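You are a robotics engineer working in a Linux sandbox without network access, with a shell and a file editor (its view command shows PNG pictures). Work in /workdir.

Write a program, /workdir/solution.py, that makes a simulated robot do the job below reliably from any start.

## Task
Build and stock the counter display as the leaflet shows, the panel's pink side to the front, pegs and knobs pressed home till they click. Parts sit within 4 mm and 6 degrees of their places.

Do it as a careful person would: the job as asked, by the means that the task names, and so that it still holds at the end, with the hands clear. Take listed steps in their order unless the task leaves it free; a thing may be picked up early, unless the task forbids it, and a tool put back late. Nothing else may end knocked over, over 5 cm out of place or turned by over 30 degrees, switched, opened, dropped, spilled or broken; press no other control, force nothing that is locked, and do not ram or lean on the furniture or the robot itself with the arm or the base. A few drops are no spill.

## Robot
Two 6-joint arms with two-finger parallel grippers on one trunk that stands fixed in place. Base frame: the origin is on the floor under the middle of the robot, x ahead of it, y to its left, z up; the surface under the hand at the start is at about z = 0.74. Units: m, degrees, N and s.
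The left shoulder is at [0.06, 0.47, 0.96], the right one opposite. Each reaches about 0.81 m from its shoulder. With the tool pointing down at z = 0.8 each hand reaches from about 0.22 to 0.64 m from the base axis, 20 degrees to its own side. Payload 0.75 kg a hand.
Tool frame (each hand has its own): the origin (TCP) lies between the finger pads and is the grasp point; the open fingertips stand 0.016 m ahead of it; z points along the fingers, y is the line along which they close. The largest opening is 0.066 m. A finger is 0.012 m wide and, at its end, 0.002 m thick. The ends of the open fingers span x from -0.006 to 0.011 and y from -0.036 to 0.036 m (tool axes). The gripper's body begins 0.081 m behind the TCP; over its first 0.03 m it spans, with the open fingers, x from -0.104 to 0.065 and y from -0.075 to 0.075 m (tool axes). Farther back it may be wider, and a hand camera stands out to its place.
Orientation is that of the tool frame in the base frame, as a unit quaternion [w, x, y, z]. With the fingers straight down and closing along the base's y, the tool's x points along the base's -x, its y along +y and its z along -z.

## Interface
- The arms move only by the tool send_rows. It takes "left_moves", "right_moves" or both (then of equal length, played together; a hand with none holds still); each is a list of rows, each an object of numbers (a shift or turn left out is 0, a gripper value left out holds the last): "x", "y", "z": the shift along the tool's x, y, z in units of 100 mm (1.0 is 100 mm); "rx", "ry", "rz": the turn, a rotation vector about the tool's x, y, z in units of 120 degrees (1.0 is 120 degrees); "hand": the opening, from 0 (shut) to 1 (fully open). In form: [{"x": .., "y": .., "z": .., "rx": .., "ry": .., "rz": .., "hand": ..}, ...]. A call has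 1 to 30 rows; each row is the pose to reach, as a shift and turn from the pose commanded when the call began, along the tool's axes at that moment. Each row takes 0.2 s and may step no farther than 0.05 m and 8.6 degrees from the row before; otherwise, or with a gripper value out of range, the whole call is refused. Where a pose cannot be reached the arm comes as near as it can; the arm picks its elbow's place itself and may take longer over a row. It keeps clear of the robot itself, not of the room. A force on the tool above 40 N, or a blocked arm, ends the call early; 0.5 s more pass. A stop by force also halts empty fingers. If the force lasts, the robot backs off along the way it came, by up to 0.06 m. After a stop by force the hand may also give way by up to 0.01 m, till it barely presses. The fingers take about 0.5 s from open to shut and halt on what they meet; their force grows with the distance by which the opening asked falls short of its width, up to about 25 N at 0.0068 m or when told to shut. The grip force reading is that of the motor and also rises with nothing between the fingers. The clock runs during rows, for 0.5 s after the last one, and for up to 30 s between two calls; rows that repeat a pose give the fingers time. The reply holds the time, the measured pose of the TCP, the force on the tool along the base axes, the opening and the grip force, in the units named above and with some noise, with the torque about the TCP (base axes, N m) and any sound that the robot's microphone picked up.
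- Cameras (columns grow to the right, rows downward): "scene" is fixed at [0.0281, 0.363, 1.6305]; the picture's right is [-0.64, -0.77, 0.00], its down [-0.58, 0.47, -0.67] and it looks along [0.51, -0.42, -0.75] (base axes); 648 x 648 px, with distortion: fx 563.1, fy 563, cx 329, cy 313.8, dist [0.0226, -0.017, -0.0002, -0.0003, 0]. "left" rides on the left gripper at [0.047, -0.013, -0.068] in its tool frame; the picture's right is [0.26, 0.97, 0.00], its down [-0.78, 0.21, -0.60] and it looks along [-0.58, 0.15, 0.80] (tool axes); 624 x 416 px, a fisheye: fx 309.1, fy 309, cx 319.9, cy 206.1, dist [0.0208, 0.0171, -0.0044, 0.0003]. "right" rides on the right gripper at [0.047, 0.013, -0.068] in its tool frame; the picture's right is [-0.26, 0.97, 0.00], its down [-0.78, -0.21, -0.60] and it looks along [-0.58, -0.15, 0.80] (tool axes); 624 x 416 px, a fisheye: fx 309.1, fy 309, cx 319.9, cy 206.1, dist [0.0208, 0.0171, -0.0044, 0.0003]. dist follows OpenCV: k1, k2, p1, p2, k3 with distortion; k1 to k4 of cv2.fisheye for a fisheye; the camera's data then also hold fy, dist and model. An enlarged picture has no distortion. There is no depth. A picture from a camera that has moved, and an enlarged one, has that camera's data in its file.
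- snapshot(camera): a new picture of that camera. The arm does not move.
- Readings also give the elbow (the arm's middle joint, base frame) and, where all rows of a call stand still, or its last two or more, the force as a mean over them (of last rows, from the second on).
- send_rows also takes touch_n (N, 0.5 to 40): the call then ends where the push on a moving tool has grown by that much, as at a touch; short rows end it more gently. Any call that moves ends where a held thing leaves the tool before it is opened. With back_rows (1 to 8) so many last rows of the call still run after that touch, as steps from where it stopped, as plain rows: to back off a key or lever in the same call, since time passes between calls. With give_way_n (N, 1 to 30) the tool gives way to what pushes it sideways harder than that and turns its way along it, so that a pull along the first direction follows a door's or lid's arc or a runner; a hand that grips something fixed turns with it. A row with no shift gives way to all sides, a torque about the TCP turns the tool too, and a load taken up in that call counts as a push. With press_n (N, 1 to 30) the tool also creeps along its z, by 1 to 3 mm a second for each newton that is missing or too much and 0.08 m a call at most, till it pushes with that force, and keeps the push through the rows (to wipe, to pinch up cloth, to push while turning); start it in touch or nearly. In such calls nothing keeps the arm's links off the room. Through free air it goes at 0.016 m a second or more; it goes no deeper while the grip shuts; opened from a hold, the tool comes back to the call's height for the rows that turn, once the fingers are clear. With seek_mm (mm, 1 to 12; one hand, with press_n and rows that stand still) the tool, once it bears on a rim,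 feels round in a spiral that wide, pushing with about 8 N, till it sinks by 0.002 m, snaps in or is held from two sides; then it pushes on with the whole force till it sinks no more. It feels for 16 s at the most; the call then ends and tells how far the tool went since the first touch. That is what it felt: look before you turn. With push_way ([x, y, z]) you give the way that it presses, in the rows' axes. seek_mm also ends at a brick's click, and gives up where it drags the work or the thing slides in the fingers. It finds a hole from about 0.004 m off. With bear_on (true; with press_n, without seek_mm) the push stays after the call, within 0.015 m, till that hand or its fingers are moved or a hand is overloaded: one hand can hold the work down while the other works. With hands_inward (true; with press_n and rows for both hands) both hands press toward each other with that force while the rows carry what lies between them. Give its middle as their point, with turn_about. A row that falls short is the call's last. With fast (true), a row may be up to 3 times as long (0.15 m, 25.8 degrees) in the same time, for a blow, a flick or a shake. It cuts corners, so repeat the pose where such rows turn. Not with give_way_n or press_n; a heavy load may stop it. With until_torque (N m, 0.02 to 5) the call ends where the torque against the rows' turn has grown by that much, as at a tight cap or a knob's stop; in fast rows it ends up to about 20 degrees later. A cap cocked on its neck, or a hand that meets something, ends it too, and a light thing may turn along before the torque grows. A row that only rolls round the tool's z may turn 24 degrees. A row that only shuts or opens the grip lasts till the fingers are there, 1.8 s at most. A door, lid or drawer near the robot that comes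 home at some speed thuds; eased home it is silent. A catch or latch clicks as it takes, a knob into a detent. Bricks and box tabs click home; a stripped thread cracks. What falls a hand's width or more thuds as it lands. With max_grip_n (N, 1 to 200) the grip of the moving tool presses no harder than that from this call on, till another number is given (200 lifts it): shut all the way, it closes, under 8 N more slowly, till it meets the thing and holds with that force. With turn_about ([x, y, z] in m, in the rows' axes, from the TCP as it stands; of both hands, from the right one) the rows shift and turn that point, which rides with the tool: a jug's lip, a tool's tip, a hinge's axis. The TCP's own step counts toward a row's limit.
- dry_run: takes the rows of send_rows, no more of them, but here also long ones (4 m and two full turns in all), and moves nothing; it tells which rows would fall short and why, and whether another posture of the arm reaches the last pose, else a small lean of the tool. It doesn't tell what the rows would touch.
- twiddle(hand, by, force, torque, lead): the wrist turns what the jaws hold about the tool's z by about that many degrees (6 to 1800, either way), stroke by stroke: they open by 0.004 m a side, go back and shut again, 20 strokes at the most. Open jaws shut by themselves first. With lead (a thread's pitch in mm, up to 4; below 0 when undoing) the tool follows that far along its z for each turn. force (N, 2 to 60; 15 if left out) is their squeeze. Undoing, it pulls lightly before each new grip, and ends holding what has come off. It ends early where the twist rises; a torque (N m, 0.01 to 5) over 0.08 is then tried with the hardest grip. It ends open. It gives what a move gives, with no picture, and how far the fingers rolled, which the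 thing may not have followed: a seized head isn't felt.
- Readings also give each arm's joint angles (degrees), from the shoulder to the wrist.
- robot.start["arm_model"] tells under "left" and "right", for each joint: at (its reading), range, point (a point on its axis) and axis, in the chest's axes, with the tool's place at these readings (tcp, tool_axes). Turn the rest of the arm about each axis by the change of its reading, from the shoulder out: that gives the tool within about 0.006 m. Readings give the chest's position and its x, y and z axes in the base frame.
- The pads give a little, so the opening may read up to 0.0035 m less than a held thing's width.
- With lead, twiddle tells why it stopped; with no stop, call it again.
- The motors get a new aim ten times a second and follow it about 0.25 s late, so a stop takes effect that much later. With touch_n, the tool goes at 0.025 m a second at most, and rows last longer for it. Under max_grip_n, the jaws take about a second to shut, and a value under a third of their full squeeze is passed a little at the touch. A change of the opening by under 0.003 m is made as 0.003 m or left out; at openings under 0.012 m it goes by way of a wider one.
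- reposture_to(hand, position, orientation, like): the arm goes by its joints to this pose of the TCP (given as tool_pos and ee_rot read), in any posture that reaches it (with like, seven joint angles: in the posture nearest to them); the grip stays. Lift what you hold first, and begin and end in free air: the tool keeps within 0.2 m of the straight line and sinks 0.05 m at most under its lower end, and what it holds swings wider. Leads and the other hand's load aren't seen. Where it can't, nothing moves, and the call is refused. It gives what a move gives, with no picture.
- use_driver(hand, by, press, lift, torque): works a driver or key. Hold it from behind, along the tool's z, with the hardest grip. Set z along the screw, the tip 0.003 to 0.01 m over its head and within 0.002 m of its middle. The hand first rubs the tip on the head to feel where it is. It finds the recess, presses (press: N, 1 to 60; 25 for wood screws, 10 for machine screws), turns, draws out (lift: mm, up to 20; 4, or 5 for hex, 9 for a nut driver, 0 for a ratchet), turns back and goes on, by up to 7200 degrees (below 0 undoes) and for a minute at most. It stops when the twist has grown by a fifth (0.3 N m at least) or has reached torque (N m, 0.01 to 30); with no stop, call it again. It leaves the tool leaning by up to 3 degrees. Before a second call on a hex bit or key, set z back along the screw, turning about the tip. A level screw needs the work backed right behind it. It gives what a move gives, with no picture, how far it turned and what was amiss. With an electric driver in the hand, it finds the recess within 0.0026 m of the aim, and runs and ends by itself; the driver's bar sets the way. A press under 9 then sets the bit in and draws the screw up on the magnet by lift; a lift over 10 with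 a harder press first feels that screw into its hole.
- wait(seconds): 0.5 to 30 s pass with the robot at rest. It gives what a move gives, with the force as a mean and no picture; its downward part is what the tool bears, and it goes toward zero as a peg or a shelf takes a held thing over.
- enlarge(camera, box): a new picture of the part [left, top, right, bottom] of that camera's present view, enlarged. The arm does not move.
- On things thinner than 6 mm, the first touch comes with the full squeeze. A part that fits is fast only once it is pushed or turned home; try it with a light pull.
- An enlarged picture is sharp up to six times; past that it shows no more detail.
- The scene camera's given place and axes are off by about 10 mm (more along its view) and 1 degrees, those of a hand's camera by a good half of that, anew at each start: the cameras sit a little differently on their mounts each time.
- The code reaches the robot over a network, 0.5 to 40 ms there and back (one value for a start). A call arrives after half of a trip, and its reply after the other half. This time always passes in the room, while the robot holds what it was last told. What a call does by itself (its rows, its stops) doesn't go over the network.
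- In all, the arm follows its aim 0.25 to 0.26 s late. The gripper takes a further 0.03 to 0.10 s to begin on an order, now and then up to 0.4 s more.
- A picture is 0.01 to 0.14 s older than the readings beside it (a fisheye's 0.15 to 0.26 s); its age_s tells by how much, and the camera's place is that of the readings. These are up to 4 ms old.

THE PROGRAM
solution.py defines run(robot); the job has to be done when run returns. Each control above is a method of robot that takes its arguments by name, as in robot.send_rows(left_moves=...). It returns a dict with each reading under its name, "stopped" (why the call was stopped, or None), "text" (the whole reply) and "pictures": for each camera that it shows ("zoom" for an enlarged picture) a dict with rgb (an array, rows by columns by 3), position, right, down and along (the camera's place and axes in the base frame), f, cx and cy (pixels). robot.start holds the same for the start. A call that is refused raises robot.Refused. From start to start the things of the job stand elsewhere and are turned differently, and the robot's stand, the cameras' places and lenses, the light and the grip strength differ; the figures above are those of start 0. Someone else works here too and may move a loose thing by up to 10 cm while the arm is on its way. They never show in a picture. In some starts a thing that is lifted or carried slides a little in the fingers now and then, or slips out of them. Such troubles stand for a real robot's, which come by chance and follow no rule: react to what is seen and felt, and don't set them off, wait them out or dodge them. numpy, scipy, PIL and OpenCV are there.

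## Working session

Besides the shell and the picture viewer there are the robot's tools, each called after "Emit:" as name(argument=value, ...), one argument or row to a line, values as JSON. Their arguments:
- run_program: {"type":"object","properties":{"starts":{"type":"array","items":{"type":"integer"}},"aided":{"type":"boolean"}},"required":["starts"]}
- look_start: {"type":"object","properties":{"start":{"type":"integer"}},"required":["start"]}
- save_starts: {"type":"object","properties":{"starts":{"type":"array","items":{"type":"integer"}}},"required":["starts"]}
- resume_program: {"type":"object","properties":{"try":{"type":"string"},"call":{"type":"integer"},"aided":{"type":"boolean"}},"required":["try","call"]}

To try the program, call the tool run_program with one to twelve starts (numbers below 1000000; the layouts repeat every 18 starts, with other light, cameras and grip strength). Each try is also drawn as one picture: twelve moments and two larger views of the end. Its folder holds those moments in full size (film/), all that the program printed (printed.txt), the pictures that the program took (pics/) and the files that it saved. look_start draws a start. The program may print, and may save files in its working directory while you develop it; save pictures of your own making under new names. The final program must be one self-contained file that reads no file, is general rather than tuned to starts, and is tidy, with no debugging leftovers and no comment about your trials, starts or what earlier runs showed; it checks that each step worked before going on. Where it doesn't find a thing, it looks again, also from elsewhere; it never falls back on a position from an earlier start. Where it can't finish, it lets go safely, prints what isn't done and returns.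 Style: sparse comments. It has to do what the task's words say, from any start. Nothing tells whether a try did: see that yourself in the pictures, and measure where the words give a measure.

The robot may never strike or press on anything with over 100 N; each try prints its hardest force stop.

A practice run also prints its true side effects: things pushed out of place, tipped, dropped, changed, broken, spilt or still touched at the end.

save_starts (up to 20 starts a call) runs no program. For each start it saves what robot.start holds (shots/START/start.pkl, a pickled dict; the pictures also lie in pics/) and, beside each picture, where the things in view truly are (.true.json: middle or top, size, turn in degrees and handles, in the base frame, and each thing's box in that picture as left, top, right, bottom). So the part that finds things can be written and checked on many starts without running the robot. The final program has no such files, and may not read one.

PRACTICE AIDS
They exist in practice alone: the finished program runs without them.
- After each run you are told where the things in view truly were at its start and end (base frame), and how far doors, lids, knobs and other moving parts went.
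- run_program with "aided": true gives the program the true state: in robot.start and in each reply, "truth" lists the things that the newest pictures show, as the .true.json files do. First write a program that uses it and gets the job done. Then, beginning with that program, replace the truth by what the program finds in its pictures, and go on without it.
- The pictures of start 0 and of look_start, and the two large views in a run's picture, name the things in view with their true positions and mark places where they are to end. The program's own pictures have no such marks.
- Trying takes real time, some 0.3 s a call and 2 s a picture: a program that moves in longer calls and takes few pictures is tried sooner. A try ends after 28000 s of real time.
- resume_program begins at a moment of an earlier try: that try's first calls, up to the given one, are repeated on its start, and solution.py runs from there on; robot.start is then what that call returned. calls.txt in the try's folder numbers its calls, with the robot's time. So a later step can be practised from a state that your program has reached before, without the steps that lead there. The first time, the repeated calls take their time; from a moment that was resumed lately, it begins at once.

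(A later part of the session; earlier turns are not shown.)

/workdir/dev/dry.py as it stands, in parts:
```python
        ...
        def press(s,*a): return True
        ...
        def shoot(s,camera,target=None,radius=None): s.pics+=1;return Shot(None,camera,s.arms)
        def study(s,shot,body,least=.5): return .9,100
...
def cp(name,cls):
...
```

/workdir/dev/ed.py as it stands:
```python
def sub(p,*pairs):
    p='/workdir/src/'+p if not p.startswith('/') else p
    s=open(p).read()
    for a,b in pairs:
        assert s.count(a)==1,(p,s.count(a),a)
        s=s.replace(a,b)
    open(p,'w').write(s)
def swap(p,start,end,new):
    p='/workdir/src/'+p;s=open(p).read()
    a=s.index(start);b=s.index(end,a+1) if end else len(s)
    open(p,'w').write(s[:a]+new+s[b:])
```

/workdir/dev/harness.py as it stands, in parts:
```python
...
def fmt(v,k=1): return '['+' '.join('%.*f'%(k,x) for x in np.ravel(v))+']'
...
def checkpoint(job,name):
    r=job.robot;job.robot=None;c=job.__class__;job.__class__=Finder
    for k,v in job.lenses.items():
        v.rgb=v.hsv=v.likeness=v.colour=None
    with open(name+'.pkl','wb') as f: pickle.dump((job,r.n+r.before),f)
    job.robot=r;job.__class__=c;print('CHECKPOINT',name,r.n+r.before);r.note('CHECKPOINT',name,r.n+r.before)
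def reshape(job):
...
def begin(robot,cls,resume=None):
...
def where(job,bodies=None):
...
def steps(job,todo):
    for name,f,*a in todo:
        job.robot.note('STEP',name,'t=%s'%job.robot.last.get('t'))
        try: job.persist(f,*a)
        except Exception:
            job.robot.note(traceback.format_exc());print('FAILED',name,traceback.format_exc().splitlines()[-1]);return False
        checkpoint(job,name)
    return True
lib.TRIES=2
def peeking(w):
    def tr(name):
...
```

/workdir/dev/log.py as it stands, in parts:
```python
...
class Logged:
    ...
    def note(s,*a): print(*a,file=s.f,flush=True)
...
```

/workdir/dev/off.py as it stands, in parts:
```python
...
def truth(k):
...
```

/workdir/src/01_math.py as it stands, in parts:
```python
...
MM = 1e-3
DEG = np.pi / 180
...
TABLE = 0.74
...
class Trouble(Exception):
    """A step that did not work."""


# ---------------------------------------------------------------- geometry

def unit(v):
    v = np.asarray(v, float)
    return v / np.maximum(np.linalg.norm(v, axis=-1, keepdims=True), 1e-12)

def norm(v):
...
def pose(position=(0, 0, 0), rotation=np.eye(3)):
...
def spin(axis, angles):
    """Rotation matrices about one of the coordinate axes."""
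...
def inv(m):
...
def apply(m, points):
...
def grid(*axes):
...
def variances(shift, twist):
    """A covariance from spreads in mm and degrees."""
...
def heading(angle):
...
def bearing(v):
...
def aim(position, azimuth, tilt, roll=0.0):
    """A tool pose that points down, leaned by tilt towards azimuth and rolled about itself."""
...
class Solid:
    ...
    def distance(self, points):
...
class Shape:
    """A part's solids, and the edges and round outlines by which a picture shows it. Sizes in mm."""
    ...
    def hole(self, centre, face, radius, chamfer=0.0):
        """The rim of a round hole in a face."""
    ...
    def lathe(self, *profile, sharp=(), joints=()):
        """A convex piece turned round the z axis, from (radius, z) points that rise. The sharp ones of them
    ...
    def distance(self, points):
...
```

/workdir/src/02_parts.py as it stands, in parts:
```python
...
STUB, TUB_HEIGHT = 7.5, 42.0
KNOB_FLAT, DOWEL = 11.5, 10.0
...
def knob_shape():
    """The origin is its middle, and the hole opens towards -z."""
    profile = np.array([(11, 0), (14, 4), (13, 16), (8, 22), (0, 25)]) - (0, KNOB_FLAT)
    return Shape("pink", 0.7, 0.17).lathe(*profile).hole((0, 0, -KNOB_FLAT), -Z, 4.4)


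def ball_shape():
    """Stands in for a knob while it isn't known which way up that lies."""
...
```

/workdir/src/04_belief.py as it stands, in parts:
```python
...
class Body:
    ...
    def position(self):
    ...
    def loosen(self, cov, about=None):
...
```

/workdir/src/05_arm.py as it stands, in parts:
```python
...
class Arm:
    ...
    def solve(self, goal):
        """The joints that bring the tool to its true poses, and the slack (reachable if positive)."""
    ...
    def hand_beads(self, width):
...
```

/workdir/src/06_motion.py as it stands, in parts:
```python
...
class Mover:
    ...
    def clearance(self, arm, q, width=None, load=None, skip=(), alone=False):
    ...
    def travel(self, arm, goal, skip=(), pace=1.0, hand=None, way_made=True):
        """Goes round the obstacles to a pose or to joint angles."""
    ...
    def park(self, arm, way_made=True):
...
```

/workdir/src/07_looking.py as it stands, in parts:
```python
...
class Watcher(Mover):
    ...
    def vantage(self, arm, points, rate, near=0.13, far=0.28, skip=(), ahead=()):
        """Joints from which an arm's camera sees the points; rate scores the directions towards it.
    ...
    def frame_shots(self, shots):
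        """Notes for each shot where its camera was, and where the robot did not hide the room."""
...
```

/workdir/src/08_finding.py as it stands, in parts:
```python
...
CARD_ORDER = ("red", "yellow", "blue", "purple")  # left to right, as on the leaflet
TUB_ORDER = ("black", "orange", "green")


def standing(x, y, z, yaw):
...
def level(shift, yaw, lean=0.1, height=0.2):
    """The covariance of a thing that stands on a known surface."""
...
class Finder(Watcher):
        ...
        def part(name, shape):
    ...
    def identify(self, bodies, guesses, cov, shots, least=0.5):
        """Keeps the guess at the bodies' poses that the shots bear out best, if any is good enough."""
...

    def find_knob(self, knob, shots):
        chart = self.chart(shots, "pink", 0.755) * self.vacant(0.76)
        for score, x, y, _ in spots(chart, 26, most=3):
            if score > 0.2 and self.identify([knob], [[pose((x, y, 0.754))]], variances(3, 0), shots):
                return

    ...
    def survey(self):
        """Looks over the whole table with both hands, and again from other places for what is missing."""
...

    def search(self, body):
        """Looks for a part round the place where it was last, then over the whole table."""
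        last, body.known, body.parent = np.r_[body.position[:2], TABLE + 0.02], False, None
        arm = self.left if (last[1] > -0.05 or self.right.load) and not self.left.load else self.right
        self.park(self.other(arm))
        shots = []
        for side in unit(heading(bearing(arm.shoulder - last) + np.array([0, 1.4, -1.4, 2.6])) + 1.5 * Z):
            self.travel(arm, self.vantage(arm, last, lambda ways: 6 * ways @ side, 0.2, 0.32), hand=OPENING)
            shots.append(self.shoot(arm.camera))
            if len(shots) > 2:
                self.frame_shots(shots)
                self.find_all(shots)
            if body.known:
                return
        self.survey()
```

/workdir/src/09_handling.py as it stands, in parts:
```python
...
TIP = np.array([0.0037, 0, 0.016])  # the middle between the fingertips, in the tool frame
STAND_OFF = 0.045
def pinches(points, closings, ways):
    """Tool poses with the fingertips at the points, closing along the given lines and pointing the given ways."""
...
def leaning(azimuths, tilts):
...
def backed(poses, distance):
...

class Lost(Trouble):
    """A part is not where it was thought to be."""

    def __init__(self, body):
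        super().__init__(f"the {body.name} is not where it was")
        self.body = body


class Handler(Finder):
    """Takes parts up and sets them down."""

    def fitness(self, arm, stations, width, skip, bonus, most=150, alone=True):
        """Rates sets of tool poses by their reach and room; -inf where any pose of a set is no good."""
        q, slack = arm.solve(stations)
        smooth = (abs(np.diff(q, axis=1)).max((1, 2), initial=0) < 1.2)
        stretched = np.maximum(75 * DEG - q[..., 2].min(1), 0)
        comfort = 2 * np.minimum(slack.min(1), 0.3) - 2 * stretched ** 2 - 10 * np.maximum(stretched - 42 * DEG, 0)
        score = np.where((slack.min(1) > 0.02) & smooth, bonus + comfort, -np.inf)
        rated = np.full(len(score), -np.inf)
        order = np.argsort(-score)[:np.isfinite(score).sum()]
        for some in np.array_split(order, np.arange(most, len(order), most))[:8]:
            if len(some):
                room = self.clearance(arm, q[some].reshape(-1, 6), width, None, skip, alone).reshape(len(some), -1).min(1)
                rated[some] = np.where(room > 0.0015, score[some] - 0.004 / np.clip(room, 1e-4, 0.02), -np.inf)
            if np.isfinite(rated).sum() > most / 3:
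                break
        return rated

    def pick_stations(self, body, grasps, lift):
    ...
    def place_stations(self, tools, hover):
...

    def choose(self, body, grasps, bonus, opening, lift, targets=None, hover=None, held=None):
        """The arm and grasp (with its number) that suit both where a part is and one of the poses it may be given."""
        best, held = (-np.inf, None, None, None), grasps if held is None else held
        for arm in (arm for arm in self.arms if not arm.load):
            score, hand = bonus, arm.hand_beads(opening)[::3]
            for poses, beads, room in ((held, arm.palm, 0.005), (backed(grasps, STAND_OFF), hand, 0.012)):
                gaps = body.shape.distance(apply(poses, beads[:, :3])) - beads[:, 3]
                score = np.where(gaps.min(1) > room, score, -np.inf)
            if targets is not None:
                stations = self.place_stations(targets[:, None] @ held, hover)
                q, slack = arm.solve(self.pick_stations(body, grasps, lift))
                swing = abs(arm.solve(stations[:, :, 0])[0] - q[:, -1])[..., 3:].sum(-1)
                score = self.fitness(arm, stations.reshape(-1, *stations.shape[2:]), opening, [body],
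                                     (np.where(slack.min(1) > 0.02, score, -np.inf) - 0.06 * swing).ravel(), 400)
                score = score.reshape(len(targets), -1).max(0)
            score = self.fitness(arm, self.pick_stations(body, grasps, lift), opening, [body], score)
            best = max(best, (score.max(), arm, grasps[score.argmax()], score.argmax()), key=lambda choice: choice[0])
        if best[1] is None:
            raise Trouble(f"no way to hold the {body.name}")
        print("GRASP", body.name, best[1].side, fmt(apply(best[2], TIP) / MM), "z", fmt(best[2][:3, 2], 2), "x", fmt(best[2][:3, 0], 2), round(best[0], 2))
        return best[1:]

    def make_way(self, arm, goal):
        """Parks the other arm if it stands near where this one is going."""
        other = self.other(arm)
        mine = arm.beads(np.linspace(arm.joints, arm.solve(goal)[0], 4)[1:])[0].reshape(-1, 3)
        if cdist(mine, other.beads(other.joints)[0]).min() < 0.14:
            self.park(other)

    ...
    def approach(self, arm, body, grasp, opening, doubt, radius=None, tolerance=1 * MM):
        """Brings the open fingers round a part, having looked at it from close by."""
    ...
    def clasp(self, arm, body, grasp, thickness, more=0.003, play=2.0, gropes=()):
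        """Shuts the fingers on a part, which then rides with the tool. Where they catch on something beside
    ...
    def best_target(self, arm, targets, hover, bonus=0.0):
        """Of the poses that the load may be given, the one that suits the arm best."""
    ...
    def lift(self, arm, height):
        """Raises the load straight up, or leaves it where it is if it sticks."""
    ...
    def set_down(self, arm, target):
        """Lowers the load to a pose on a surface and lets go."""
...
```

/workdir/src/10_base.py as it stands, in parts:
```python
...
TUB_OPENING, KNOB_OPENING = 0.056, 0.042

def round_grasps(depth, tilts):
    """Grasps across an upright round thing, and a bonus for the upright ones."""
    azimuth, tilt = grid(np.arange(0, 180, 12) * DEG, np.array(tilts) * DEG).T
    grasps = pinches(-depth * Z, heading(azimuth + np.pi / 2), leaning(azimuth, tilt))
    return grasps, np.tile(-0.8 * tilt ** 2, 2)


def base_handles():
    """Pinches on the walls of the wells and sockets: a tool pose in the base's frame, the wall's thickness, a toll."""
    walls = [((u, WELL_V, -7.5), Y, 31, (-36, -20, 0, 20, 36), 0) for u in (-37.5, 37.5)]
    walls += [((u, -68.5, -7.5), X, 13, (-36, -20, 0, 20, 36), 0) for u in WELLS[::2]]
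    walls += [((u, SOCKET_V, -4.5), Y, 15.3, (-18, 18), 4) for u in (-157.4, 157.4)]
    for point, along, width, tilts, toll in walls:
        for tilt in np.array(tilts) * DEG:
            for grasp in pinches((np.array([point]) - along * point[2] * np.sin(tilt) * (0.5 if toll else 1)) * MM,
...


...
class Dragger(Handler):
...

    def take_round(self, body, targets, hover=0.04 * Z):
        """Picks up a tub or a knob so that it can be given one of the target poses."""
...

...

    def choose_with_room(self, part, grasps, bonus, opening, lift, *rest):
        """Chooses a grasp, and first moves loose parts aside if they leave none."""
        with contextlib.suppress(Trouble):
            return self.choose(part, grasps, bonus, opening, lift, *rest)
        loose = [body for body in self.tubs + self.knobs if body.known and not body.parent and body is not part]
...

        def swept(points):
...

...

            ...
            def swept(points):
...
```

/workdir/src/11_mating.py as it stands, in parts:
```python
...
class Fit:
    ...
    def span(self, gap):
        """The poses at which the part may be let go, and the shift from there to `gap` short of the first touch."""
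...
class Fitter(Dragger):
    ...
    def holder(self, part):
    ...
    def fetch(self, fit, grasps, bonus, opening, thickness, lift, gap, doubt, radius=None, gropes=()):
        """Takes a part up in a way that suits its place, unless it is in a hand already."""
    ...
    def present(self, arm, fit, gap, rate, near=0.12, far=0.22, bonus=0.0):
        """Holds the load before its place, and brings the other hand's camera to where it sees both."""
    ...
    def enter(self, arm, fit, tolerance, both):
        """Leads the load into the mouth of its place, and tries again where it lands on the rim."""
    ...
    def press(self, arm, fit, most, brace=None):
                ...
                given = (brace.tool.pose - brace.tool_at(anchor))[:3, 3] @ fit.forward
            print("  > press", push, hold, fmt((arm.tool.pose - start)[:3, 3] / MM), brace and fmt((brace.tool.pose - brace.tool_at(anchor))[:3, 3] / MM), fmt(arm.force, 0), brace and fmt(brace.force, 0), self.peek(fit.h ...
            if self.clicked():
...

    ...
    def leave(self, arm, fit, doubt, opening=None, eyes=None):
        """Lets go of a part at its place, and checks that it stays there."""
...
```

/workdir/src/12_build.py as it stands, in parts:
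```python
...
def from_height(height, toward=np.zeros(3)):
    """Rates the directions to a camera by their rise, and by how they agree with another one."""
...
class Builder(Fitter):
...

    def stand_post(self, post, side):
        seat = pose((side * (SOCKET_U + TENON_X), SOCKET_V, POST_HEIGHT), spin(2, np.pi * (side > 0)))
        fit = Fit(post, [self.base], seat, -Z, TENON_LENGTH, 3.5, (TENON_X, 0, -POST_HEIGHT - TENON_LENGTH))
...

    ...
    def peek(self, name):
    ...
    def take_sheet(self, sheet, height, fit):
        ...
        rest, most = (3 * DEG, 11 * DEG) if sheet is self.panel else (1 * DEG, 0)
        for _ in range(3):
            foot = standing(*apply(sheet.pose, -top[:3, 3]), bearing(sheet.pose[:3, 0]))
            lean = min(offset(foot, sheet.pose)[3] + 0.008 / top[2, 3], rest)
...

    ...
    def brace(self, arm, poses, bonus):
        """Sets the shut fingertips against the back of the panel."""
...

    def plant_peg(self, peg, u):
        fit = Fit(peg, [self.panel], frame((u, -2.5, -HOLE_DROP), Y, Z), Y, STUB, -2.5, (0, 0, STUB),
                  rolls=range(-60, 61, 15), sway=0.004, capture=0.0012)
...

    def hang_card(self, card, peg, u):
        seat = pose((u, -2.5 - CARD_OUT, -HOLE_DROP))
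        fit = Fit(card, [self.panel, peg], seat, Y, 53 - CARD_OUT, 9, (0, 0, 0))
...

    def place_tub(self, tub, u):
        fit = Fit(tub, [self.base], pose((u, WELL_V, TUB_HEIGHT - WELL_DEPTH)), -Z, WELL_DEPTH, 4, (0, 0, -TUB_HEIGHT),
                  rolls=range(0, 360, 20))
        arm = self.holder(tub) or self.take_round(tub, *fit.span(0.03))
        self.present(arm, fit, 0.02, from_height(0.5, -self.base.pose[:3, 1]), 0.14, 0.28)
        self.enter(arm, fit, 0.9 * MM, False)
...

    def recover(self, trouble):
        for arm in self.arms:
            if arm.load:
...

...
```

View /workdir/v/a.png

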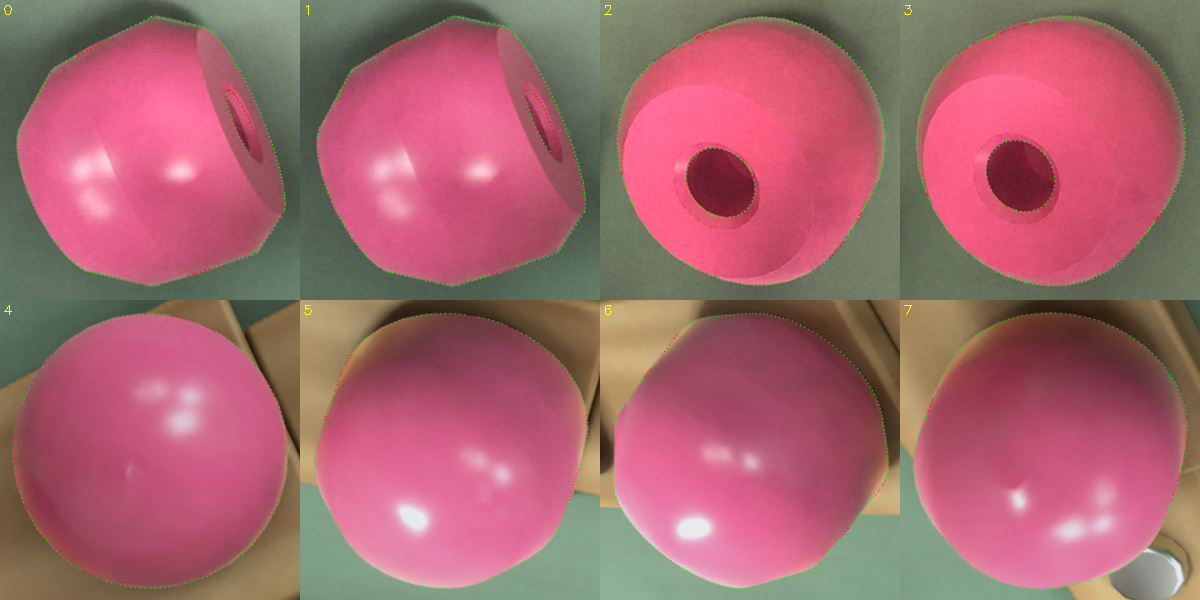

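```bash
cd /workdir; cat > /tmp/e.py <<'E'
from ed import *
sub('02_parts.py',("[(11, 0), (14, 4), (13, 16), (8, 22), (0, 25)]","[(11.1, 0), (14, 4), (13.4, 15.6), (8, 21.7), (0, 25)]"),
('Shape("pink", 0.7, 0.17).lathe(*profile).hole((0, 0, -KNOB_FLAT), -Z, 4.4)','Shape("pink", 0.8, 0.22).lathe(*profile).hole((0, 0, 0.6 - KNOB_FLAT), -Z, 3.8)'))
sub('08_finding.py',('''    def find_knob(self, knob, shots):
''','''    def find_knob(self, knob, shots):
        knob.shape = ball_shape()
'''),
('''    def search(self, body):
''','''    def views_round(self, arm, point, rise, near, far, skip=()):
        """Brings a hand's camera to one side of a point after another."""
        for side in unit(heading(bearing(arm.shoulder - point) + np.array([0, 1.4, -1.4, 2.6])) + rise * Z):
            self.travel(arm, self.vantage(arm, point, lambda ways: 6 * ways @ side, near, far, skip), hand=OPENING)
            yield

    def orient(self, knob):
        """Finds which way up a knob lies."""
        arm, shots = self.left if knob.position[1] > -0.05 else self.right, []
        self.make_way(arm, aim(knob.position + 0.05 * Z, 0, 0))
        knob.shape = ball_shape()
        axes = [spin(2, yaw) @ spin(1, tilt * DEG) for tilt, count in KNOB_RESTS for yaw in np.arange(count) * 2 * np.pi / count]
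        for _ in self.views_round(arm, knob.position, 0.9, 0.12, 0.2, [knob]):
            knob.loosen(variances(1 if shots else 3, 0))
            shots.append(self.shoot(arm.camera, knob.position, 0.035))
            if (self.study(shots[-1], knob) or [0])[0] < 0.4:
                break
            if len(shots) > 2:
                self.frame_shots(shots)
                knob.shape = knob_shape()
                if self.identify([knob], [[pose(knob.position, axis)] for axis in axes], variances(1.5, np.array([9, 9, 0])), shots):
                    return
                knob.shape = ball_shape()
        raise Lost(knob)

    def search(self, body):
'''),
('''        for side in unit(heading(bearing(arm.shoulder - last) + np.array([0, 1.4, -1.4, 2.6])) + 1.5 * Z):
            self.travel(arm, self.vantage(arm, last, lambda ways: 6 * ways @ side, 0.2, 0.32), hand=OPENING)
''','''        for _ in self.views_round(arm, last, 1.5, 0.2, 0.32):
'''),
('''TUB_ORDER = ("black", "orange", "green")
''','''TUB_ORDER = ("black", "orange", "green")
KNOB_RESTS = ((0, 1), (22, 4), (53, 8), (93, 14), (138, 9), (159, 5))  # tilts, and how many headings are tried for each
'''))
lost='''class Lost(Trouble):
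    """A part is not where it was thought to be."""

    def __init__(self, body):
        super().__init__(f"the {body.name} is not where it was")
        self.body = body


'''
sub('09_handling.py',(lost,''),
('''        score = np.where((slack.min(1) > 0.02) & smooth, bonus + comfort, -np.inf)
''','''        above = (stations[..., 2, :] @ np.column_stack([arm.palm[:, :3], np.ones(len(arm.palm))]).T - arm.palm[:, 3]).min((1, 2)) > TABLE
        score = np.where((slack.min(1) > 0.02) & smooth & above, bonus + comfort, -np.inf)
'''),
('''                score = self.fitness(arm, stations.reshape(-1, *stations.shape[2:]), opening, [body],
                                     (np.where(slack.min(1) > 0.02, score, -np.inf) - 0.06 * swing).ravel(), 400)
''','''                score = self.fitness(arm, stations.reshape(-1, *stations.shape[2:]), opening, [body],
                                     (score - 0.06 * swing).ravel(), 400)
'''),
('''                stations = self.place_stations(targets[:, None] @ held, hover)
                q, slack = arm.solve(self.pick_stations(body, grasps, lift))
''','''                stations = self.place_stations(targets[:, None] @ held, hover)
                q = arm.solve(self.pick_stations(body, grasps, lift))[0]
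'''))
swap('09_handling.py','    def choose(','    def make_way','''    def choose(self, body, grasps, bonus, opening, lift, targets=None, hover=None, held=None):
        """The arm and grasp (with its number) that suit both where a part is and one of the poses it may be given."""
        best, held = (-np.inf, None, None, None), grasps if held is None else held
        picks = self.pick_stations(body, grasps, lift)
        for arm in (arm for arm in self.arms if not arm.load):
            score, hand = bonus, arm.hand_beads(opening)[::3]
            for poses, beads, room in ((held, arm.palm, 0.005), (backed(grasps, STAND_OFF), hand, 0.012)):
                gaps = body.shape.distance(apply(poses, beads[:, :3])) - beads[:, 3]
                score = np.where(gaps.min(1) > room, score, -np.inf)
            if targets is not None:
                fair = np.flatnonzero(np.isfinite(score + self.comfort(arm, picks)))
                stations = self.place_stations(targets[:, None] @ held[fair], hover)
                swing = abs(arm.solve(stations[:, :, 0])[0] - arm.solve(picks[fair, -1])[0])[..., 3:].sum(-1)
                rated = self.fitness(arm, stations.reshape(-1, *stations.shape[2:]), opening, [body],
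                                     (score[fair] - 0.06 * swing).ravel(), 400)
                score[fair] = rated.reshape(swing.shape).max(0)
            score = self.fitness(arm, picks, opening, [body], score)
            best = max(best, (score.max(), arm, grasps[score.argmax()], score.argmax()), key=lambda choice: choice[0])
        if best[1] is None:
            raise NoHold(f"no way to hold the {body.name}")
        print("GRASP", body.name, best[1].side, fmt(apply(best[2], TIP) / MM), "z", fmt(best[2][:3, 2], 2), "x", fmt(best[2][:3, 0], 2), round(best[0], 2))
        return best[1:]

''')
swap('09_handling.py','    def fitness(','        rated = np.full','''    def comfort(self, arm, stations):
        """Rates sets of tool poses by the arm's postures; -inf where it can't go through them."""
        q, slack = arm.solve(stations)
        smooth = abs(np.diff(q, axis=1)).max((1, 2), initial=0) < 1.2
        lowest = (stations[..., 2, :3] @ arm.palm[:, :3].T - arm.palm[:, 3]).min(-1) + stations[..., 2, 3]
        stretched = np.maximum(75 * DEG - q[..., 2].min(1), 0)
        score = 2 * np.minimum(slack.min(1), 0.3) - 2 * stretched ** 2 - 10 * np.maximum(stretched - 42 * DEG, 0)
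        return np.where((slack.min(1) > 0.02) & smooth & (lowest.min(1) > TABLE), score, -np.inf)

    def fitness(self, arm, stations, width, skip, bonus, most=150, alone=True):
        """Rates sets of tool poses by their comfort and room; -inf where any pose of a set is no good."""
        score = bonus + self.comfort(arm, stations)
''')
sub('09_handling.py',('''                room = self.clearance(arm, q[some].reshape(-1, 6), width, None, skip, alone).reshape(len(some), -1).min(1)
''','''                q = arm.solve(stations[some])[0].reshape(-1, 6)
                room = self.clearance(arm, q, width, None, skip, alone).reshape(len(some), -1).min(1)
'''))
sub('01_math.py',('''    """A step that did not work."""

''','''    """A step that did not work."""


class NoHold(Trouble):
    """No grasp suits a part."""


'''+lost[:-1]))
swap('10_base.py','def round_grasps','def base_handles','''def round_grasps(centre, beyond, most):
    """Grasps across a round thing, leaned from its axis by up to `most` degrees, and a bonus for the upright ones.
    The fingertips reach `beyond` the point of its axis at the height `centre`."""
    azimuth, tilt = grid(np.arange(0, 180, 12) * DEG, np.arange(-most, most + 1, 10) * DEG).T
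    ways = leaning(azimuth, tilt)
    return pinches((centre * Z + beyond * ways) * MM, heading(azimuth + np.pi / 2), ways), np.tile(np.cos(tilt) - 1, 2)


''')
swap('10_base.py','    def take_round','    def choose_with_room','''    def pick_round(self, body, arm, grasp):
        tub = body in self.tubs
        self.approach(arm, body, grasp, TUB_OPENING if tub else KNOB_OPENING, level(3, 0) if tub else variances(2, 0), 0.04)
        self.clasp(arm, body, grasp, 0.041 if tub else 0.0275)
        self.lift(arm, 0.045)

    def free_places(self, body, swept=lambda places: 1.0):
        """Some places on the table near a loose part that are free, and out of the way."""
        places = grid(np.arange(0.26, 0.47, 0.02), np.arange(-0.54, 0.39, 0.02), [TABLE + 0.004])
        places = places[(self.gaps(places[:, None], 0.0, [body], most=0.07, floor=-1) > 0.06) & (swept(places) > 0.07)]
        before_pegs = np.array([apply(peg.pose, -0.13 * Z) for peg in self.pegs])
        places = places[np.argsort(norm(places - body.position) + 0.3 * (cdist(places, before_pegs).min(1) < 0.07))[:60:5]]
        return places - 0.004 * Z

    def set_aside(self, body, swept):
        """Moves a loose part to a free place away from the base's way."""
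        tub = body in self.tubs
        targets = np.array([pose(place + (TUB_HEIGHT if tub else 12.5) * MM * Z, spin(2, yaw) @ body.pose[:3, :3])
                            for place in self.free_places(body, swept) for yaw in np.arange(-60, 61, 30) * DEG])
        grasps, bonus = round_grasps(-18, 0, 50) if tub else round_grasps(-4, 0, 50)
        grasps = inv(body.pose) @ pose(body.position) @ grasps
        arm, grasp, _ = self.choose(body, grasps, 1.6 * bonus, TUB_OPENING if tub else KNOB_OPENING, 0.045 * Z, targets, 0.04 * Z)
        self.pick_round(body, arm, grasp)
        self.set_down(arm, self.best_target(arm, targets, 0.04 * Z, -2 * norm(targets[:, :3, 3] - body.position)))

''')
sub('10_base.py',("        with contextlib.suppress(Trouble):\n            return self.choose(part","        with contextlib.suppress(NoHold):\n            return self.choose(part"))
sub('12_build.py',('''        arm = self.holder(tub) or self.take_round(tub, *fit.span(0.03))
''','''        grasps, bonus = round_grasps(-18, 0, 50)
        arm = self.fetch(fit, grasps, 1.6 * bonus, TUB_OPENING, 0.041, 0.045, 0.03, level(3, 0), 0.04)
'''),
('''    def place_tub(''','''    def turn_knob(self, knob):
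        """Lays a knob on its side at a free place or, failing that, stands it there."""
        grasps, bonus = round_grasps(-1.5, 4, 160)
        unrolled = pose(rotation=spin(2, np.pi / 2 - bearing(grasps[:, :3, 1]))) @ grasps
        for tilts, height in (((-93, 93), 13.7), ((0,), KNOB_FLAT)):
            targets = np.array([pose(place + height * MM * Z, spin(2, yaw) @ spin(1, tilt * DEG)) for place in self.free_places(knob)[:6]
                                for yaw in np.arange(0, 360, 30) * DEG for tilt in tilts])
            with contextlib.suppress(NoHold):
                steep = -(knob.pose @ grasps)[:, 2, 2]
                arm, grasp, k = self.choose_with_room(knob, grasps, 0.5 * bonus + steep, KNOB_OPENING, 0.045 * Z, targets, 0.04 * Z, unrolled)
                self.pick_round(knob, arm, grasp)
                return self.set_down(arm, self.best_target(arm, targets @ unrolled[k] @ inv(grasp), 0.04 * Z))
        raise Trouble("no way to turn the knob")

    def cap_post(self, knob, post):
        fit = Fit(knob, [post], pose(KNOB_FLAT * Z), -Z, DOWEL, 1.5, (0, 0, -KNOB_FLAT), rolls=range(0, 360, 20),
                  sway=0.001, capture=0.002)
        grasps, bonus = round_grasps(-1.5, 4, 110)
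        for _ in range(4):
            if not self.holder(knob):
                self.orient(knob)
            try:
                steep = -(knob.pose @ grasps)[:, 2, 2]
                arm = self.fetch(fit, grasps, 0.5 * bonus + steep, KNOB_OPENING, 0.0275, 0.045, 0.03, variances(1.5, 0), 0.04)
                break
            except NoHold:
                self.turn_knob(knob)
        else:
            raise Trouble("the knob can't be brought the right way up")
        self.present(arm, fit, 0.02, from_height(0.1), 0.12, 0.24)
        self.enter(arm, fit, 0.8 * MM, True)
        if not self.press(arm, fit, 24):
            raise Trouble("the knob does not click")
        self.leave(arm, fit, variances(0.2, 0.5))

    def place_tub('''))
E
./py /tmp/e.py; cat > dev/t10.py <<'E'
from dry import *
import dry as D
def built(k):
    w=cp('064_start7/header',Builder);T=truth(k);ks=sorted([t for t in T if 'knob' in t['name']],key=lambda t:-t['centre'][1])
    for b,t in zip(w.knobs,ks):
        c=np.array(t['centre']);
        if c[1]<.2 and c[0]<.5: c[:2]=(.3,.3) if b is w.knobs[1] else (.4,.36)
        b.local=pose(c,spin(2,(t['yaw']-90)*DEG)@spin(1,t['tilt']*DEG));b.parent=None
    for b,p in zip(w.tubs,((.382,-.342),(.26,-.266),(.3,.2))): b.local=pose((*p,.782))
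    def orient(knob): knob.shape=knob_shape();print('   lies',np.round(knob.position,3),round(np.arccos(knob.pose[2,2])/DEG))
    w.orient=orient;return w
for k in map(int,sys.argv[1:]):
    w=built(k);print('LAYOUT',k)
    for knob,post in zip(w.knobs,sorted(w.posts,key=lambda p:-p.position[1])):
        t0=time.time()
        old=w.press;w.press=lambda a,*r:print('   press at',np.round(a.joints/DEG)) or True
        try: w.cap_post(knob,post);print('   ok',round(time.time()-t0,1))
        except Trouble as e: print('TROUBLE',e)
E
./py t10.py 0 1 4 7 9 11 14 2>&1 | tail -70
```

```text
LAYOUT 0
   lies [0.505 0.294 0.752] 158
GRASP knob left [3.8 0.0 -0.1] z [0.94 0.00 0.34] x [-0.34 0.00 0.94] -0.21
   press at [ 21.  37. 115. 122.  99.  27.]
   ok 2.0
   lies [0.532 0.142 0.754] 96
GRASP knob left [3.9 -0.8 -1.5] z [0.98 -0.21 -0.00] x [-0.00 -0.00 -1.00] -2.83
   press at [  73.   58.   50. -100.   57.  113.]
   ok 3.0
LAYOUT 1
   lies [0.474 0.348 0.754] 96
GRASP knob left [3.9 0.0 -2.2] z [0.98 0.00 -0.17] x [-0.17 0.00 -0.98] 0.73
   press at [  19.   18.  117.  101.   69. -133.]
   ok 1.5
   lies [0.522 0.101 0.752] 0
GRASP knob left [3.0 -0.6 -4.1] z [0.75 -0.16 -0.64] x [-0.63 0.13 -0.77] -0.99
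   press at [60. 46. 46.  3. 39.  2.]
   ok 1.5
LAYOUT 4
   lies [0.479 0.28  0.756] 21
GRASP knob left [1.3 -0.3 -5.3] z [0.33 -0.07 -0.94] x [-0.92 0.20 -0.34] 1.23
   press at [ 37.  14.  88.  18.  65. -46.]
   ok 1.0
   lies [0.3   0.3   0.752] 0
GRASP knob left [2.5 -1.8 -4.1] z [0.62 -0.45 -0.64] x [-0.52 0.38 -0.77] -1.14
   press at [58. 46. 46. 10. 39. -7.]
   ok 2.1
LAYOUT 7
   lies [0.457 0.251 0.76 ] 0
GRASP knob left [-0.3 0.6 -5.4] z [-0.09 0.15 -0.98] x [-0.49 0.85 0.17] 1.17
   press at [ 39.  19.  79.  11.  76. 132.]
   ok 1.2
   lies [0.3  0.3  0.76] 0
GRASP knob left [2.3 2.6 -3.5] z [0.58 0.64 -0.50] x [-0.33 -0.37 -0.87] -0.47
   press at [ 53.  45.  54.  49.  33. -54.]
   ok 2.3
LAYOUT 9
   lies [0.402 0.293 0.752] 0
GRASP knob left [0.3 -0.6 -5.4] z [0.09 -0.15 -0.98] x [0.49 -0.85 0.17] 1.04
   press at [ 39.  19.  79.  11.  76. 132.]
   ok 1.3
   lies [0.3   0.3   0.752] 158
GRASP knob left [3.0 0.6 1.1] z [0.75 0.16 0.64] x [-0.63 -0.13 0.77] -0.28
   lies [0.3   0.36  0.753] 93
GRASP knob left [3.7 0.8 -2.9] z [0.92 0.20 -0.34] x [-0.33 -0.07 -0.94] -0.06
   press at [ 54.  42.  66.  84.  22. -87.]
   ok 2.9
LAYOUT 11
   lies [0.504 0.343 0.754] 96
GRASP knob left [3.9 0.0 -2.2] z [0.98 0.00 -0.17] x [-0.17 0.00 -0.98] 0.68
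   press at [  19.   18.  117.  101.   69. -133.]
   ok 1.1
   lies [0.464 0.235 0.76 ] 0
GRASP knob left [1.1 -3.3 -3.5] z [0.27 -0.82 -0.50] x [-0.15 0.48 -0.87] -0.49
   press at [ 53.  45.  54.  49.  33. -54.]
   ok 1.4
LAYOUT 14
   lies [0.466 0.296 0.755] 18
GRASP knob left [1.2 0.6 -5.3] z [0.31 0.14 -0.94] x [0.86 0.38 0.34] 1.03
   press at [ 36.  14.  88.  19.  65. 129.]
   ok 1.0
   lies [0.589 0.119 0.752] 0
GRASP knob left [-1.3 -2.2 -4.6] z [-0.32 -0.56 -0.77] x [-0.38 -0.66 0.64] -0.19
   lies [0.36  0.32  0.753] 93
GRASP knob left [-1.7 -3.0 -3.5] z [-0.43 -0.75 -0.50] x [0.25 0.43 -0.87] -0.01
   press at [ 57.  42.  60.  30.  22. -29.]
   ok 3.2
```

```bash
cd /workdir; cat > /tmp/e.py <<'E'
from ed import *
sub('12_build.py',("round_grasps(-1.5, 4, 110)","round_grasps(-1.5, 4, 100)"))
E
./py /tmp/e.py; cat > solution.py <<'E'
import sys; sys.path.insert(0,'/workdir/dev')
from harness import *
def run(robot):
    w=begin(robot,Builder,'064_start7/header');peeking(w)
    print([p.position for p in w.posts])
    lib.TRIES=1
    for k in range(2): steps(w,[('knob%d'%k,w.cap_post,w.knobs[k],w.posts[k])]);print(w.peek('knob'))
E
```

```text
(no output)
```

Emit:
resume_program(
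  try="064_start7",
  call=700,
  aided=true,
)

```text
start 7: the program ran to its end; ended at 1158 s after 95 calls; force stops 0; side effects: none; picture: runs/065_start7/film.png
truly, at the start (base frame, m): display base middle [0.593, -0.125, 0.757], turned -93.0 degrees; grooved post middle [0.555, 0.28, 0.854], turned -180.0 degrees; grooved post middle [0.555, 0.21, 0.854], turned -180.0 degrees; pink peg panel middle [0.746, 0.2, 0.81], turned -90.0 degrees; header sign middle [0.695, 0.2, 0.769], turned -90.0 degrees; red hair tie card middle [0.625, -0.442, 0.784], turned -90.0 degrees; yellow hair tie card middle [0.565, -0.358, 0.784], turned -90.0 degrees; blue hair tie card middle [0.625, -0.358, 0.784], turned -90.0 degrees; purple hair tie card middle [0.565, -0.442, 0.784], turned -90.0 degrees; black elastics tub middle [0.414, -0.186, 0.761], turned -135.0 degrees; orange elastics tub middle [0.426, -0.077, 0.761], turned 47.0 degrees; green elastics tub middle [0.57, 0.105, 0.761], turned 68.0 degrees; pink post knob middle [0.457, 0.251, 0.76], turned -91.0 degrees; pink post knob middle [0.457, 0.197, 0.76], turned -93.0 degrees; display peg middle [0.466, -0.331, 0.761], turned -90.0 degrees; display peg middle [0.466, -0.377, 0.761], turned -90.0 degrees
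truly, at the end (base frame, m): display base middle [0.359, -0.014, 0.757], turned -88.0 degrees; grooved post middle [0.402, 0.13, 0.858], turned -88.0 degrees; grooved post middle [0.411, -0.154, 0.859], turned 92.0 degrees; pink peg panel middle [0.406, -0.011, 0.84], turned -88.0 degrees; header sign middle [0.406, -0.011, 0.931], turned -88.0 degrees; red hair tie card middle [0.375, 0.082, 0.857], turned -87.0 degrees; blue hair tie card middle [0.38, -0.043, 0.857], turned -87.0 degrees; purple hair tie card middle [0.385, -0.105, 0.857], turned -87.0 degrees; black elastics tub middle [0.382, -0.342, 0.761], turned -165.0 degrees; orange elastics tub middle [0.26, -0.266, 0.761], turned 16.0 degrees; green elastics tub middle [0.377, 0.237, 0.761], turned 98.0 degrees; pink post knob middle [0.402, 0.133, 0.973], turned -79.0 degrees; pink post knob middle [0.411, -0.157, 0.973], turned -60.0 degrees; display peg middle [0.384, -0.105, 0.887], turned -87.0 degrees; display peg middle [0.382, -0.043, 0.887], turned -88.0 degrees; display peg middle [0.378, 0.081, 0.887], turned -86.0 degrees
[array([0.4039, 0.1393, 0.9598]), array([ 0.4104, -0.1533,  0.96  ])]
CHECKPOINT knob0 745
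[[[0.402, 0.133, 0.973], -79.0, 0, [0.96, 0.985]], [[0.457, 0.197, 0.76], -93.0, 0, [0.748, 0.773]]]
CHECKPOINT knob1 794
[[[0.402, 0.133, 0.973], -79.0, 0, [0.96, 0.985]], [[0.411, -0.157, 0.973], -60.0, 0, [0.96, 0.985]]]
```

```bash
cd /workdir; ./l 065 190 | head -70
```

```text
STEP knob0 t=999.7
GRASP knob left [-0.1 -0.7 -5.4] z [-0.02 -0.17 -0.98] x [0.10 0.98 -0.17] 1.2
  > at knob [0.4 0.1 -0.5][0.2 0.1 0.3] [23 34 98 16 44 -79]
  > regarded knob aside [-2.5 -3.2 -0.0] gaps [19.5] sd [1.29 1.18 0.42] tilt [-5.0 2.0 1.0]
  > seen knob aside [2.3 1.8 0.0] gaps [5.6] sd [0.21 0.24 0.21] tilt [0.6 -0.4 -2.1]
  > eased knob aside [1.3 -0.2 0.0] gaps [5.4] sd [0.26 0.28 0.25] tilt [0.3 -0.3 -0.2]
  > eased knob aside [0.4 -0.6 0.0] gaps [2.5] sd [0.30 0.32 0.29] tilt [-0.2 -0.4 -0.0]
  > pecked knob aside [-0.3 -0.9 -0.0] gaps [-5.3] sd [0.32 0.34 0.31] tilt [-0.1 0.2 0.3]
  > seen knob aside [-0.1 -1.3 -0.0] gaps [-6.0] sd [0.43 0.42 0.21] tilt [0.3 0.2 -4.0]
  > press 2.0 2.0 [0.6 -0.5 -1.9] None [4 -5 10] None [[[0.402, 0.13, 0.858], -88.0, 0, [0.748, 0.969]], [[0.411, -0.154, 0.859], 92.0, 0, [0.748, 0.969]], [[0.402, 0.133, 0.974], -79.0, 4, 
  > press 4.5 2.0 [0.3 -0.7 -2.1] None [9 -7 4] None [[[0.402, 0.13, 0.858], -88.0, 0, [0.748, 0.969]], [[0.411, -0.154, 0.859], 92.0, 0, [0.748, 0.969]], [[0.402, 0.133, 0.974], -79.0, 4, [
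  > press 7.0 2.0 [-0.4 -0.2 -2.1] None [14 -13 10] None [[[0.402, 0.13, 0.858], -88.0, 0, [0.748, 0.969]], [[0.411, -0.154, 0.859], 92.0, 0, [0.748, 0.969]], [[0.401, 0.133, 0.974], -79.0, 
  > press 9.5 2.0 [0.4 -0.7 -3.0] None [-8 7 10] None [[[0.402, 0.13, 0.858], -88.0, 0, [0.748, 0.969]], [[0.411, -0.154, 0.859], 92.0, 0, [0.748, 0.969]], [[0.402, 0.133, 0.973], -79.0, 4, 
#737 {'left': 3} [0.4012, 0.1351, 0.985] F[3.2, -3.1, 22.7] w0.0265 g33.2 heard: snap
  > press 12.0 2.0 [0.1 -0.2 -3.7] None [3 -3 23] None [[[0.402, 0.13, 0.858], -88.0, 0, [0.748, 0.969]], [[0.411, -0.154, 0.859], 92.0, 0, [0.748, 0.969]], [[0.402, 0.133, 0.973], -79.0, 0,
  > left knob ((0.5816142), (59.906265)) [0.1 -0.3 1.1][-0.1 -0.1 0.0]
CHECKPOINT knob0 745
STEP knob1 t=1072.5
GRASP knob left [-1.1 -3.3 -3.5] z [-0.27 -0.82 -0.50] x [0.15 0.48 -0.87] -0.17
  > at knob [-0.1 -0.2 -0.2][0.2 -0.2 -0.1] [12 50 89 67 69 -136]
  > regarded knob aside [1.4 0.2 0.0] gaps [20.0] sd [0.47 1.24 0.39] tilt [-1.7 2.3 -0.1]
  > seen knob aside [-1.5 -3.5 -0.0] gaps [5.8] sd [0.20 0.46 0.16] tilt [0.9 -0.2 -1.1]
  > eased knob aside [-0.8 -0.3 -0.0] gaps [2.7] sd [0.33 0.53 0.30] tilt [0.1 -0.2 -0.2]
  > eased knob aside [-0.5 -0.2 -0.0] gaps [2.7] sd [0.34 0.53 0.31] tilt [-0.1 0.1 0.0]
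  > pecked knob aside [-0.6 -0.8 -0.0] gaps [-4.9] sd [0.38 0.56 0.36] tilt [-0.2 -0.0 -0.3]
  > seen knob aside [-0.3 -1.7 -0.0] gaps [-5.0] sd [0.24 0.72 0.21] tilt [0.6 -0.2 -0.3]
  > press 2.0 2.0 [0.1 0.4 -2.5] None [-0 3 7] None [[[0.402, 0.13, 0.859], -88.0, 0, [0.748, 0.969]], [[0.411, -0.155, 0.859], 92.0, 1, [0.748, 0.969]], [[0.401, 0.133, 0.973], -79.0, 0, [0
  > press 4.5 2.0 [0.3 -0.9 -2.6] None [-1 1 8] None [[[0.402, 0.13, 0.858], -88.0, 0, [0.748, 0.969]], [[0.411, -0.155, 0.859], 92.0, 1, [0.748, 0.969]], [[0.402, 0.133, 0.973], -79.0, 0, [
  > press 7.0 2.0 [0.1 -0.3 -2.6] None [-5 6 3] None [[[0.402, 0.13, 0.859], -88.0, 0, [0.748, 0.969]], [[0.411, -0.155, 0.859], 91.0, 1, [0.748, 0.969]], [[0.401, 0.133, 0.973], -79.0, 0, [
  > press 9.5 2.0 [-0.3 0.4 -2.7] None [15 -18 9] None [[[0.402, 0.13, 0.859], -88.0, 0, [0.748, 0.969]], [[0.411, -0.155, 0.859], 91.0, 1, [0.748, 0.969]], [[0.401, 0.133, 0.973], -79.0, 0,
  > press 12.0 2.0 [-0.2 -0.0 -3.3] None [-5 10 15] None [[[0.402, 0.13, 0.859], -88.0, 0, [0.748, 0.969]], [[0.411, -0.155, 0.859], 91.0, 1, [0.748, 0.969]], [[0.401, 0.133, 0.973], -79.0, 
#786 {'left': 3} [0.4165, -0.1423, 0.983] F[-3.4, 4.9, 17.7] w0.0269 g33.2 heard: snap
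  > press 14.5 2.0 [1.0 0.2 -4.0] None [-3 5 18] None [[[0.402, 0.13, 0.859], -88.0, 0, [0.748, 0.969]], [[0.411, -0.155, 0.859], 92.0, 0, [0.748, 0.969]], [[0.402, 0.133, 0.973], -79.0, 0, 
  > left knob ((0.8346735), (75.95529)) [0.2 -0.2 0.9][0.4 -0.1 -0.0]
CHECKPOINT knob1 794
```

```bash
cd /workdir; cat > /tmp/e.py <<'E'
from ed import *
sub('12_build.py',('''    def stand_post(self, post, side):
''','''    def take_stock(self):
        self.survey()
        for parts in (self.posts, self.pegs, self.knobs):
            parts.sort(key=lambda part: -part.position[1])

    def stand_post(self, k):
        post, side = self.posts[k], (-1, 1)[k]
'''),
('''    def plant_peg(self, peg, u):
''','''    def plant_peg(self, k):
        peg, u = self.pegs[k], HOLES[k]
'''),
('''    def hang_card(self, card, peg, u):
''','''    def hang_card(self, k):
        card, peg, u = self.cards[k], self.pegs[k], HOLES[k]
'''),
('''    def cap_post(self, knob, post):
''','''    def cap_post(self, k):
        knob, post = self.knobs[k], self.posts[k]
'''),
('''    def place_tub(self, tub, u):
''','''    def place_tub(self, k):
        tub, u = self.tubs[k], WELLS[k]
'''),
('''    def recover(self, trouble):
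''','''    def steps(self):
        return [("finding the parts", self.take_stock), ("placing the base", self.bring_base),
                ("right post", self.stand_post, 1), ("left post", self.stand_post, 0),
                ("panel", self.slide_sheet, self.panel, 0, PANEL_HEIGHT),
                *((f"peg {k + 1}", self.plant_peg, k) for k in range(4)),
                *((card.name, self.hang_card, k) for k, card in enumerate(self.cards)),
                ("header", self.slide_sheet, self.header, PANEL_HEIGHT, HEADER_HEIGHT),
                ("left knob", self.cap_post, 0), ("right knob", self.cap_post, 1),
                *((tub.name, self.place_tub, k) for k, tub in enumerate(self.tubs)),
                ("drawing back", self.withdraw)]

    def withdraw(self):
        for arm in self.arms:
            self.park(arm)

    def recover(self, trouble):
'''),
('''        for _ in range(3):
            foot = standing''','''        for _ in range(3):
            foot = standing'''))
sub('11_mating.py',(", brace and fmt(brace.force, 0), self.peek(fit.hosts[0].name))",", brace and fmt(brace.force, 0))"))
sub('/workdir/dev/harness.py',('''        job.robot.note('STEP',name,'t=%s'%job.robot.last.get('t'))
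''','''        name=name.replace(' ','');job.robot.note('STEP',name,'t=%s'%job.robot.last.get('t'),time.strftime('%H:%M:%S'))
'''),("print('CHECKPOINT',name,r.n+r.before);r.note","r.note"),
('''lib.TRIES=2
''','''def remaining(job,after):
    todo=job.steps();return todo[[t[0].replace(' ','') for t in todo].index(after.split('/')[-1])+1:]
'''))
E
./py /tmp/e.py; cat > solution.py <<'E'
import sys; sys.path.insert(0,'/workdir/dev')
from harness import *
def run(robot):
    w=begin(robot,Builder);lib.TRIES=3
    print(steps(w,w.steps()))
E
cat > st <<'E'
#!/bin/bash
# st run : troubles per start
cd /workdir; for d in runs/$1*; do echo "== $d $(tail -1 $d/printed.txt | cut -c1-150) | $(grep STEP $d/log.txt | tail -1) calls $(grep -c '^#' $d/log.txt)"; grep -v "^#\|^  \|^GRASP\|^LEG\|^CHECK\|^Traceback\|^$" $d/log.txt | awk '/^STEP/{s=$2;next}{print "   " s ": " $0}' | cut -c1-140; grep "stopped\|REFUSED\|slip\|thud\|left the\|leaves" $d/log.txt | sed 's/send_rows //; s/_moves//; s/(the readings.*//' | cut -c1-210 | head -${2:-5}; done
E
chmod +x st
```

```text
(no output)
```

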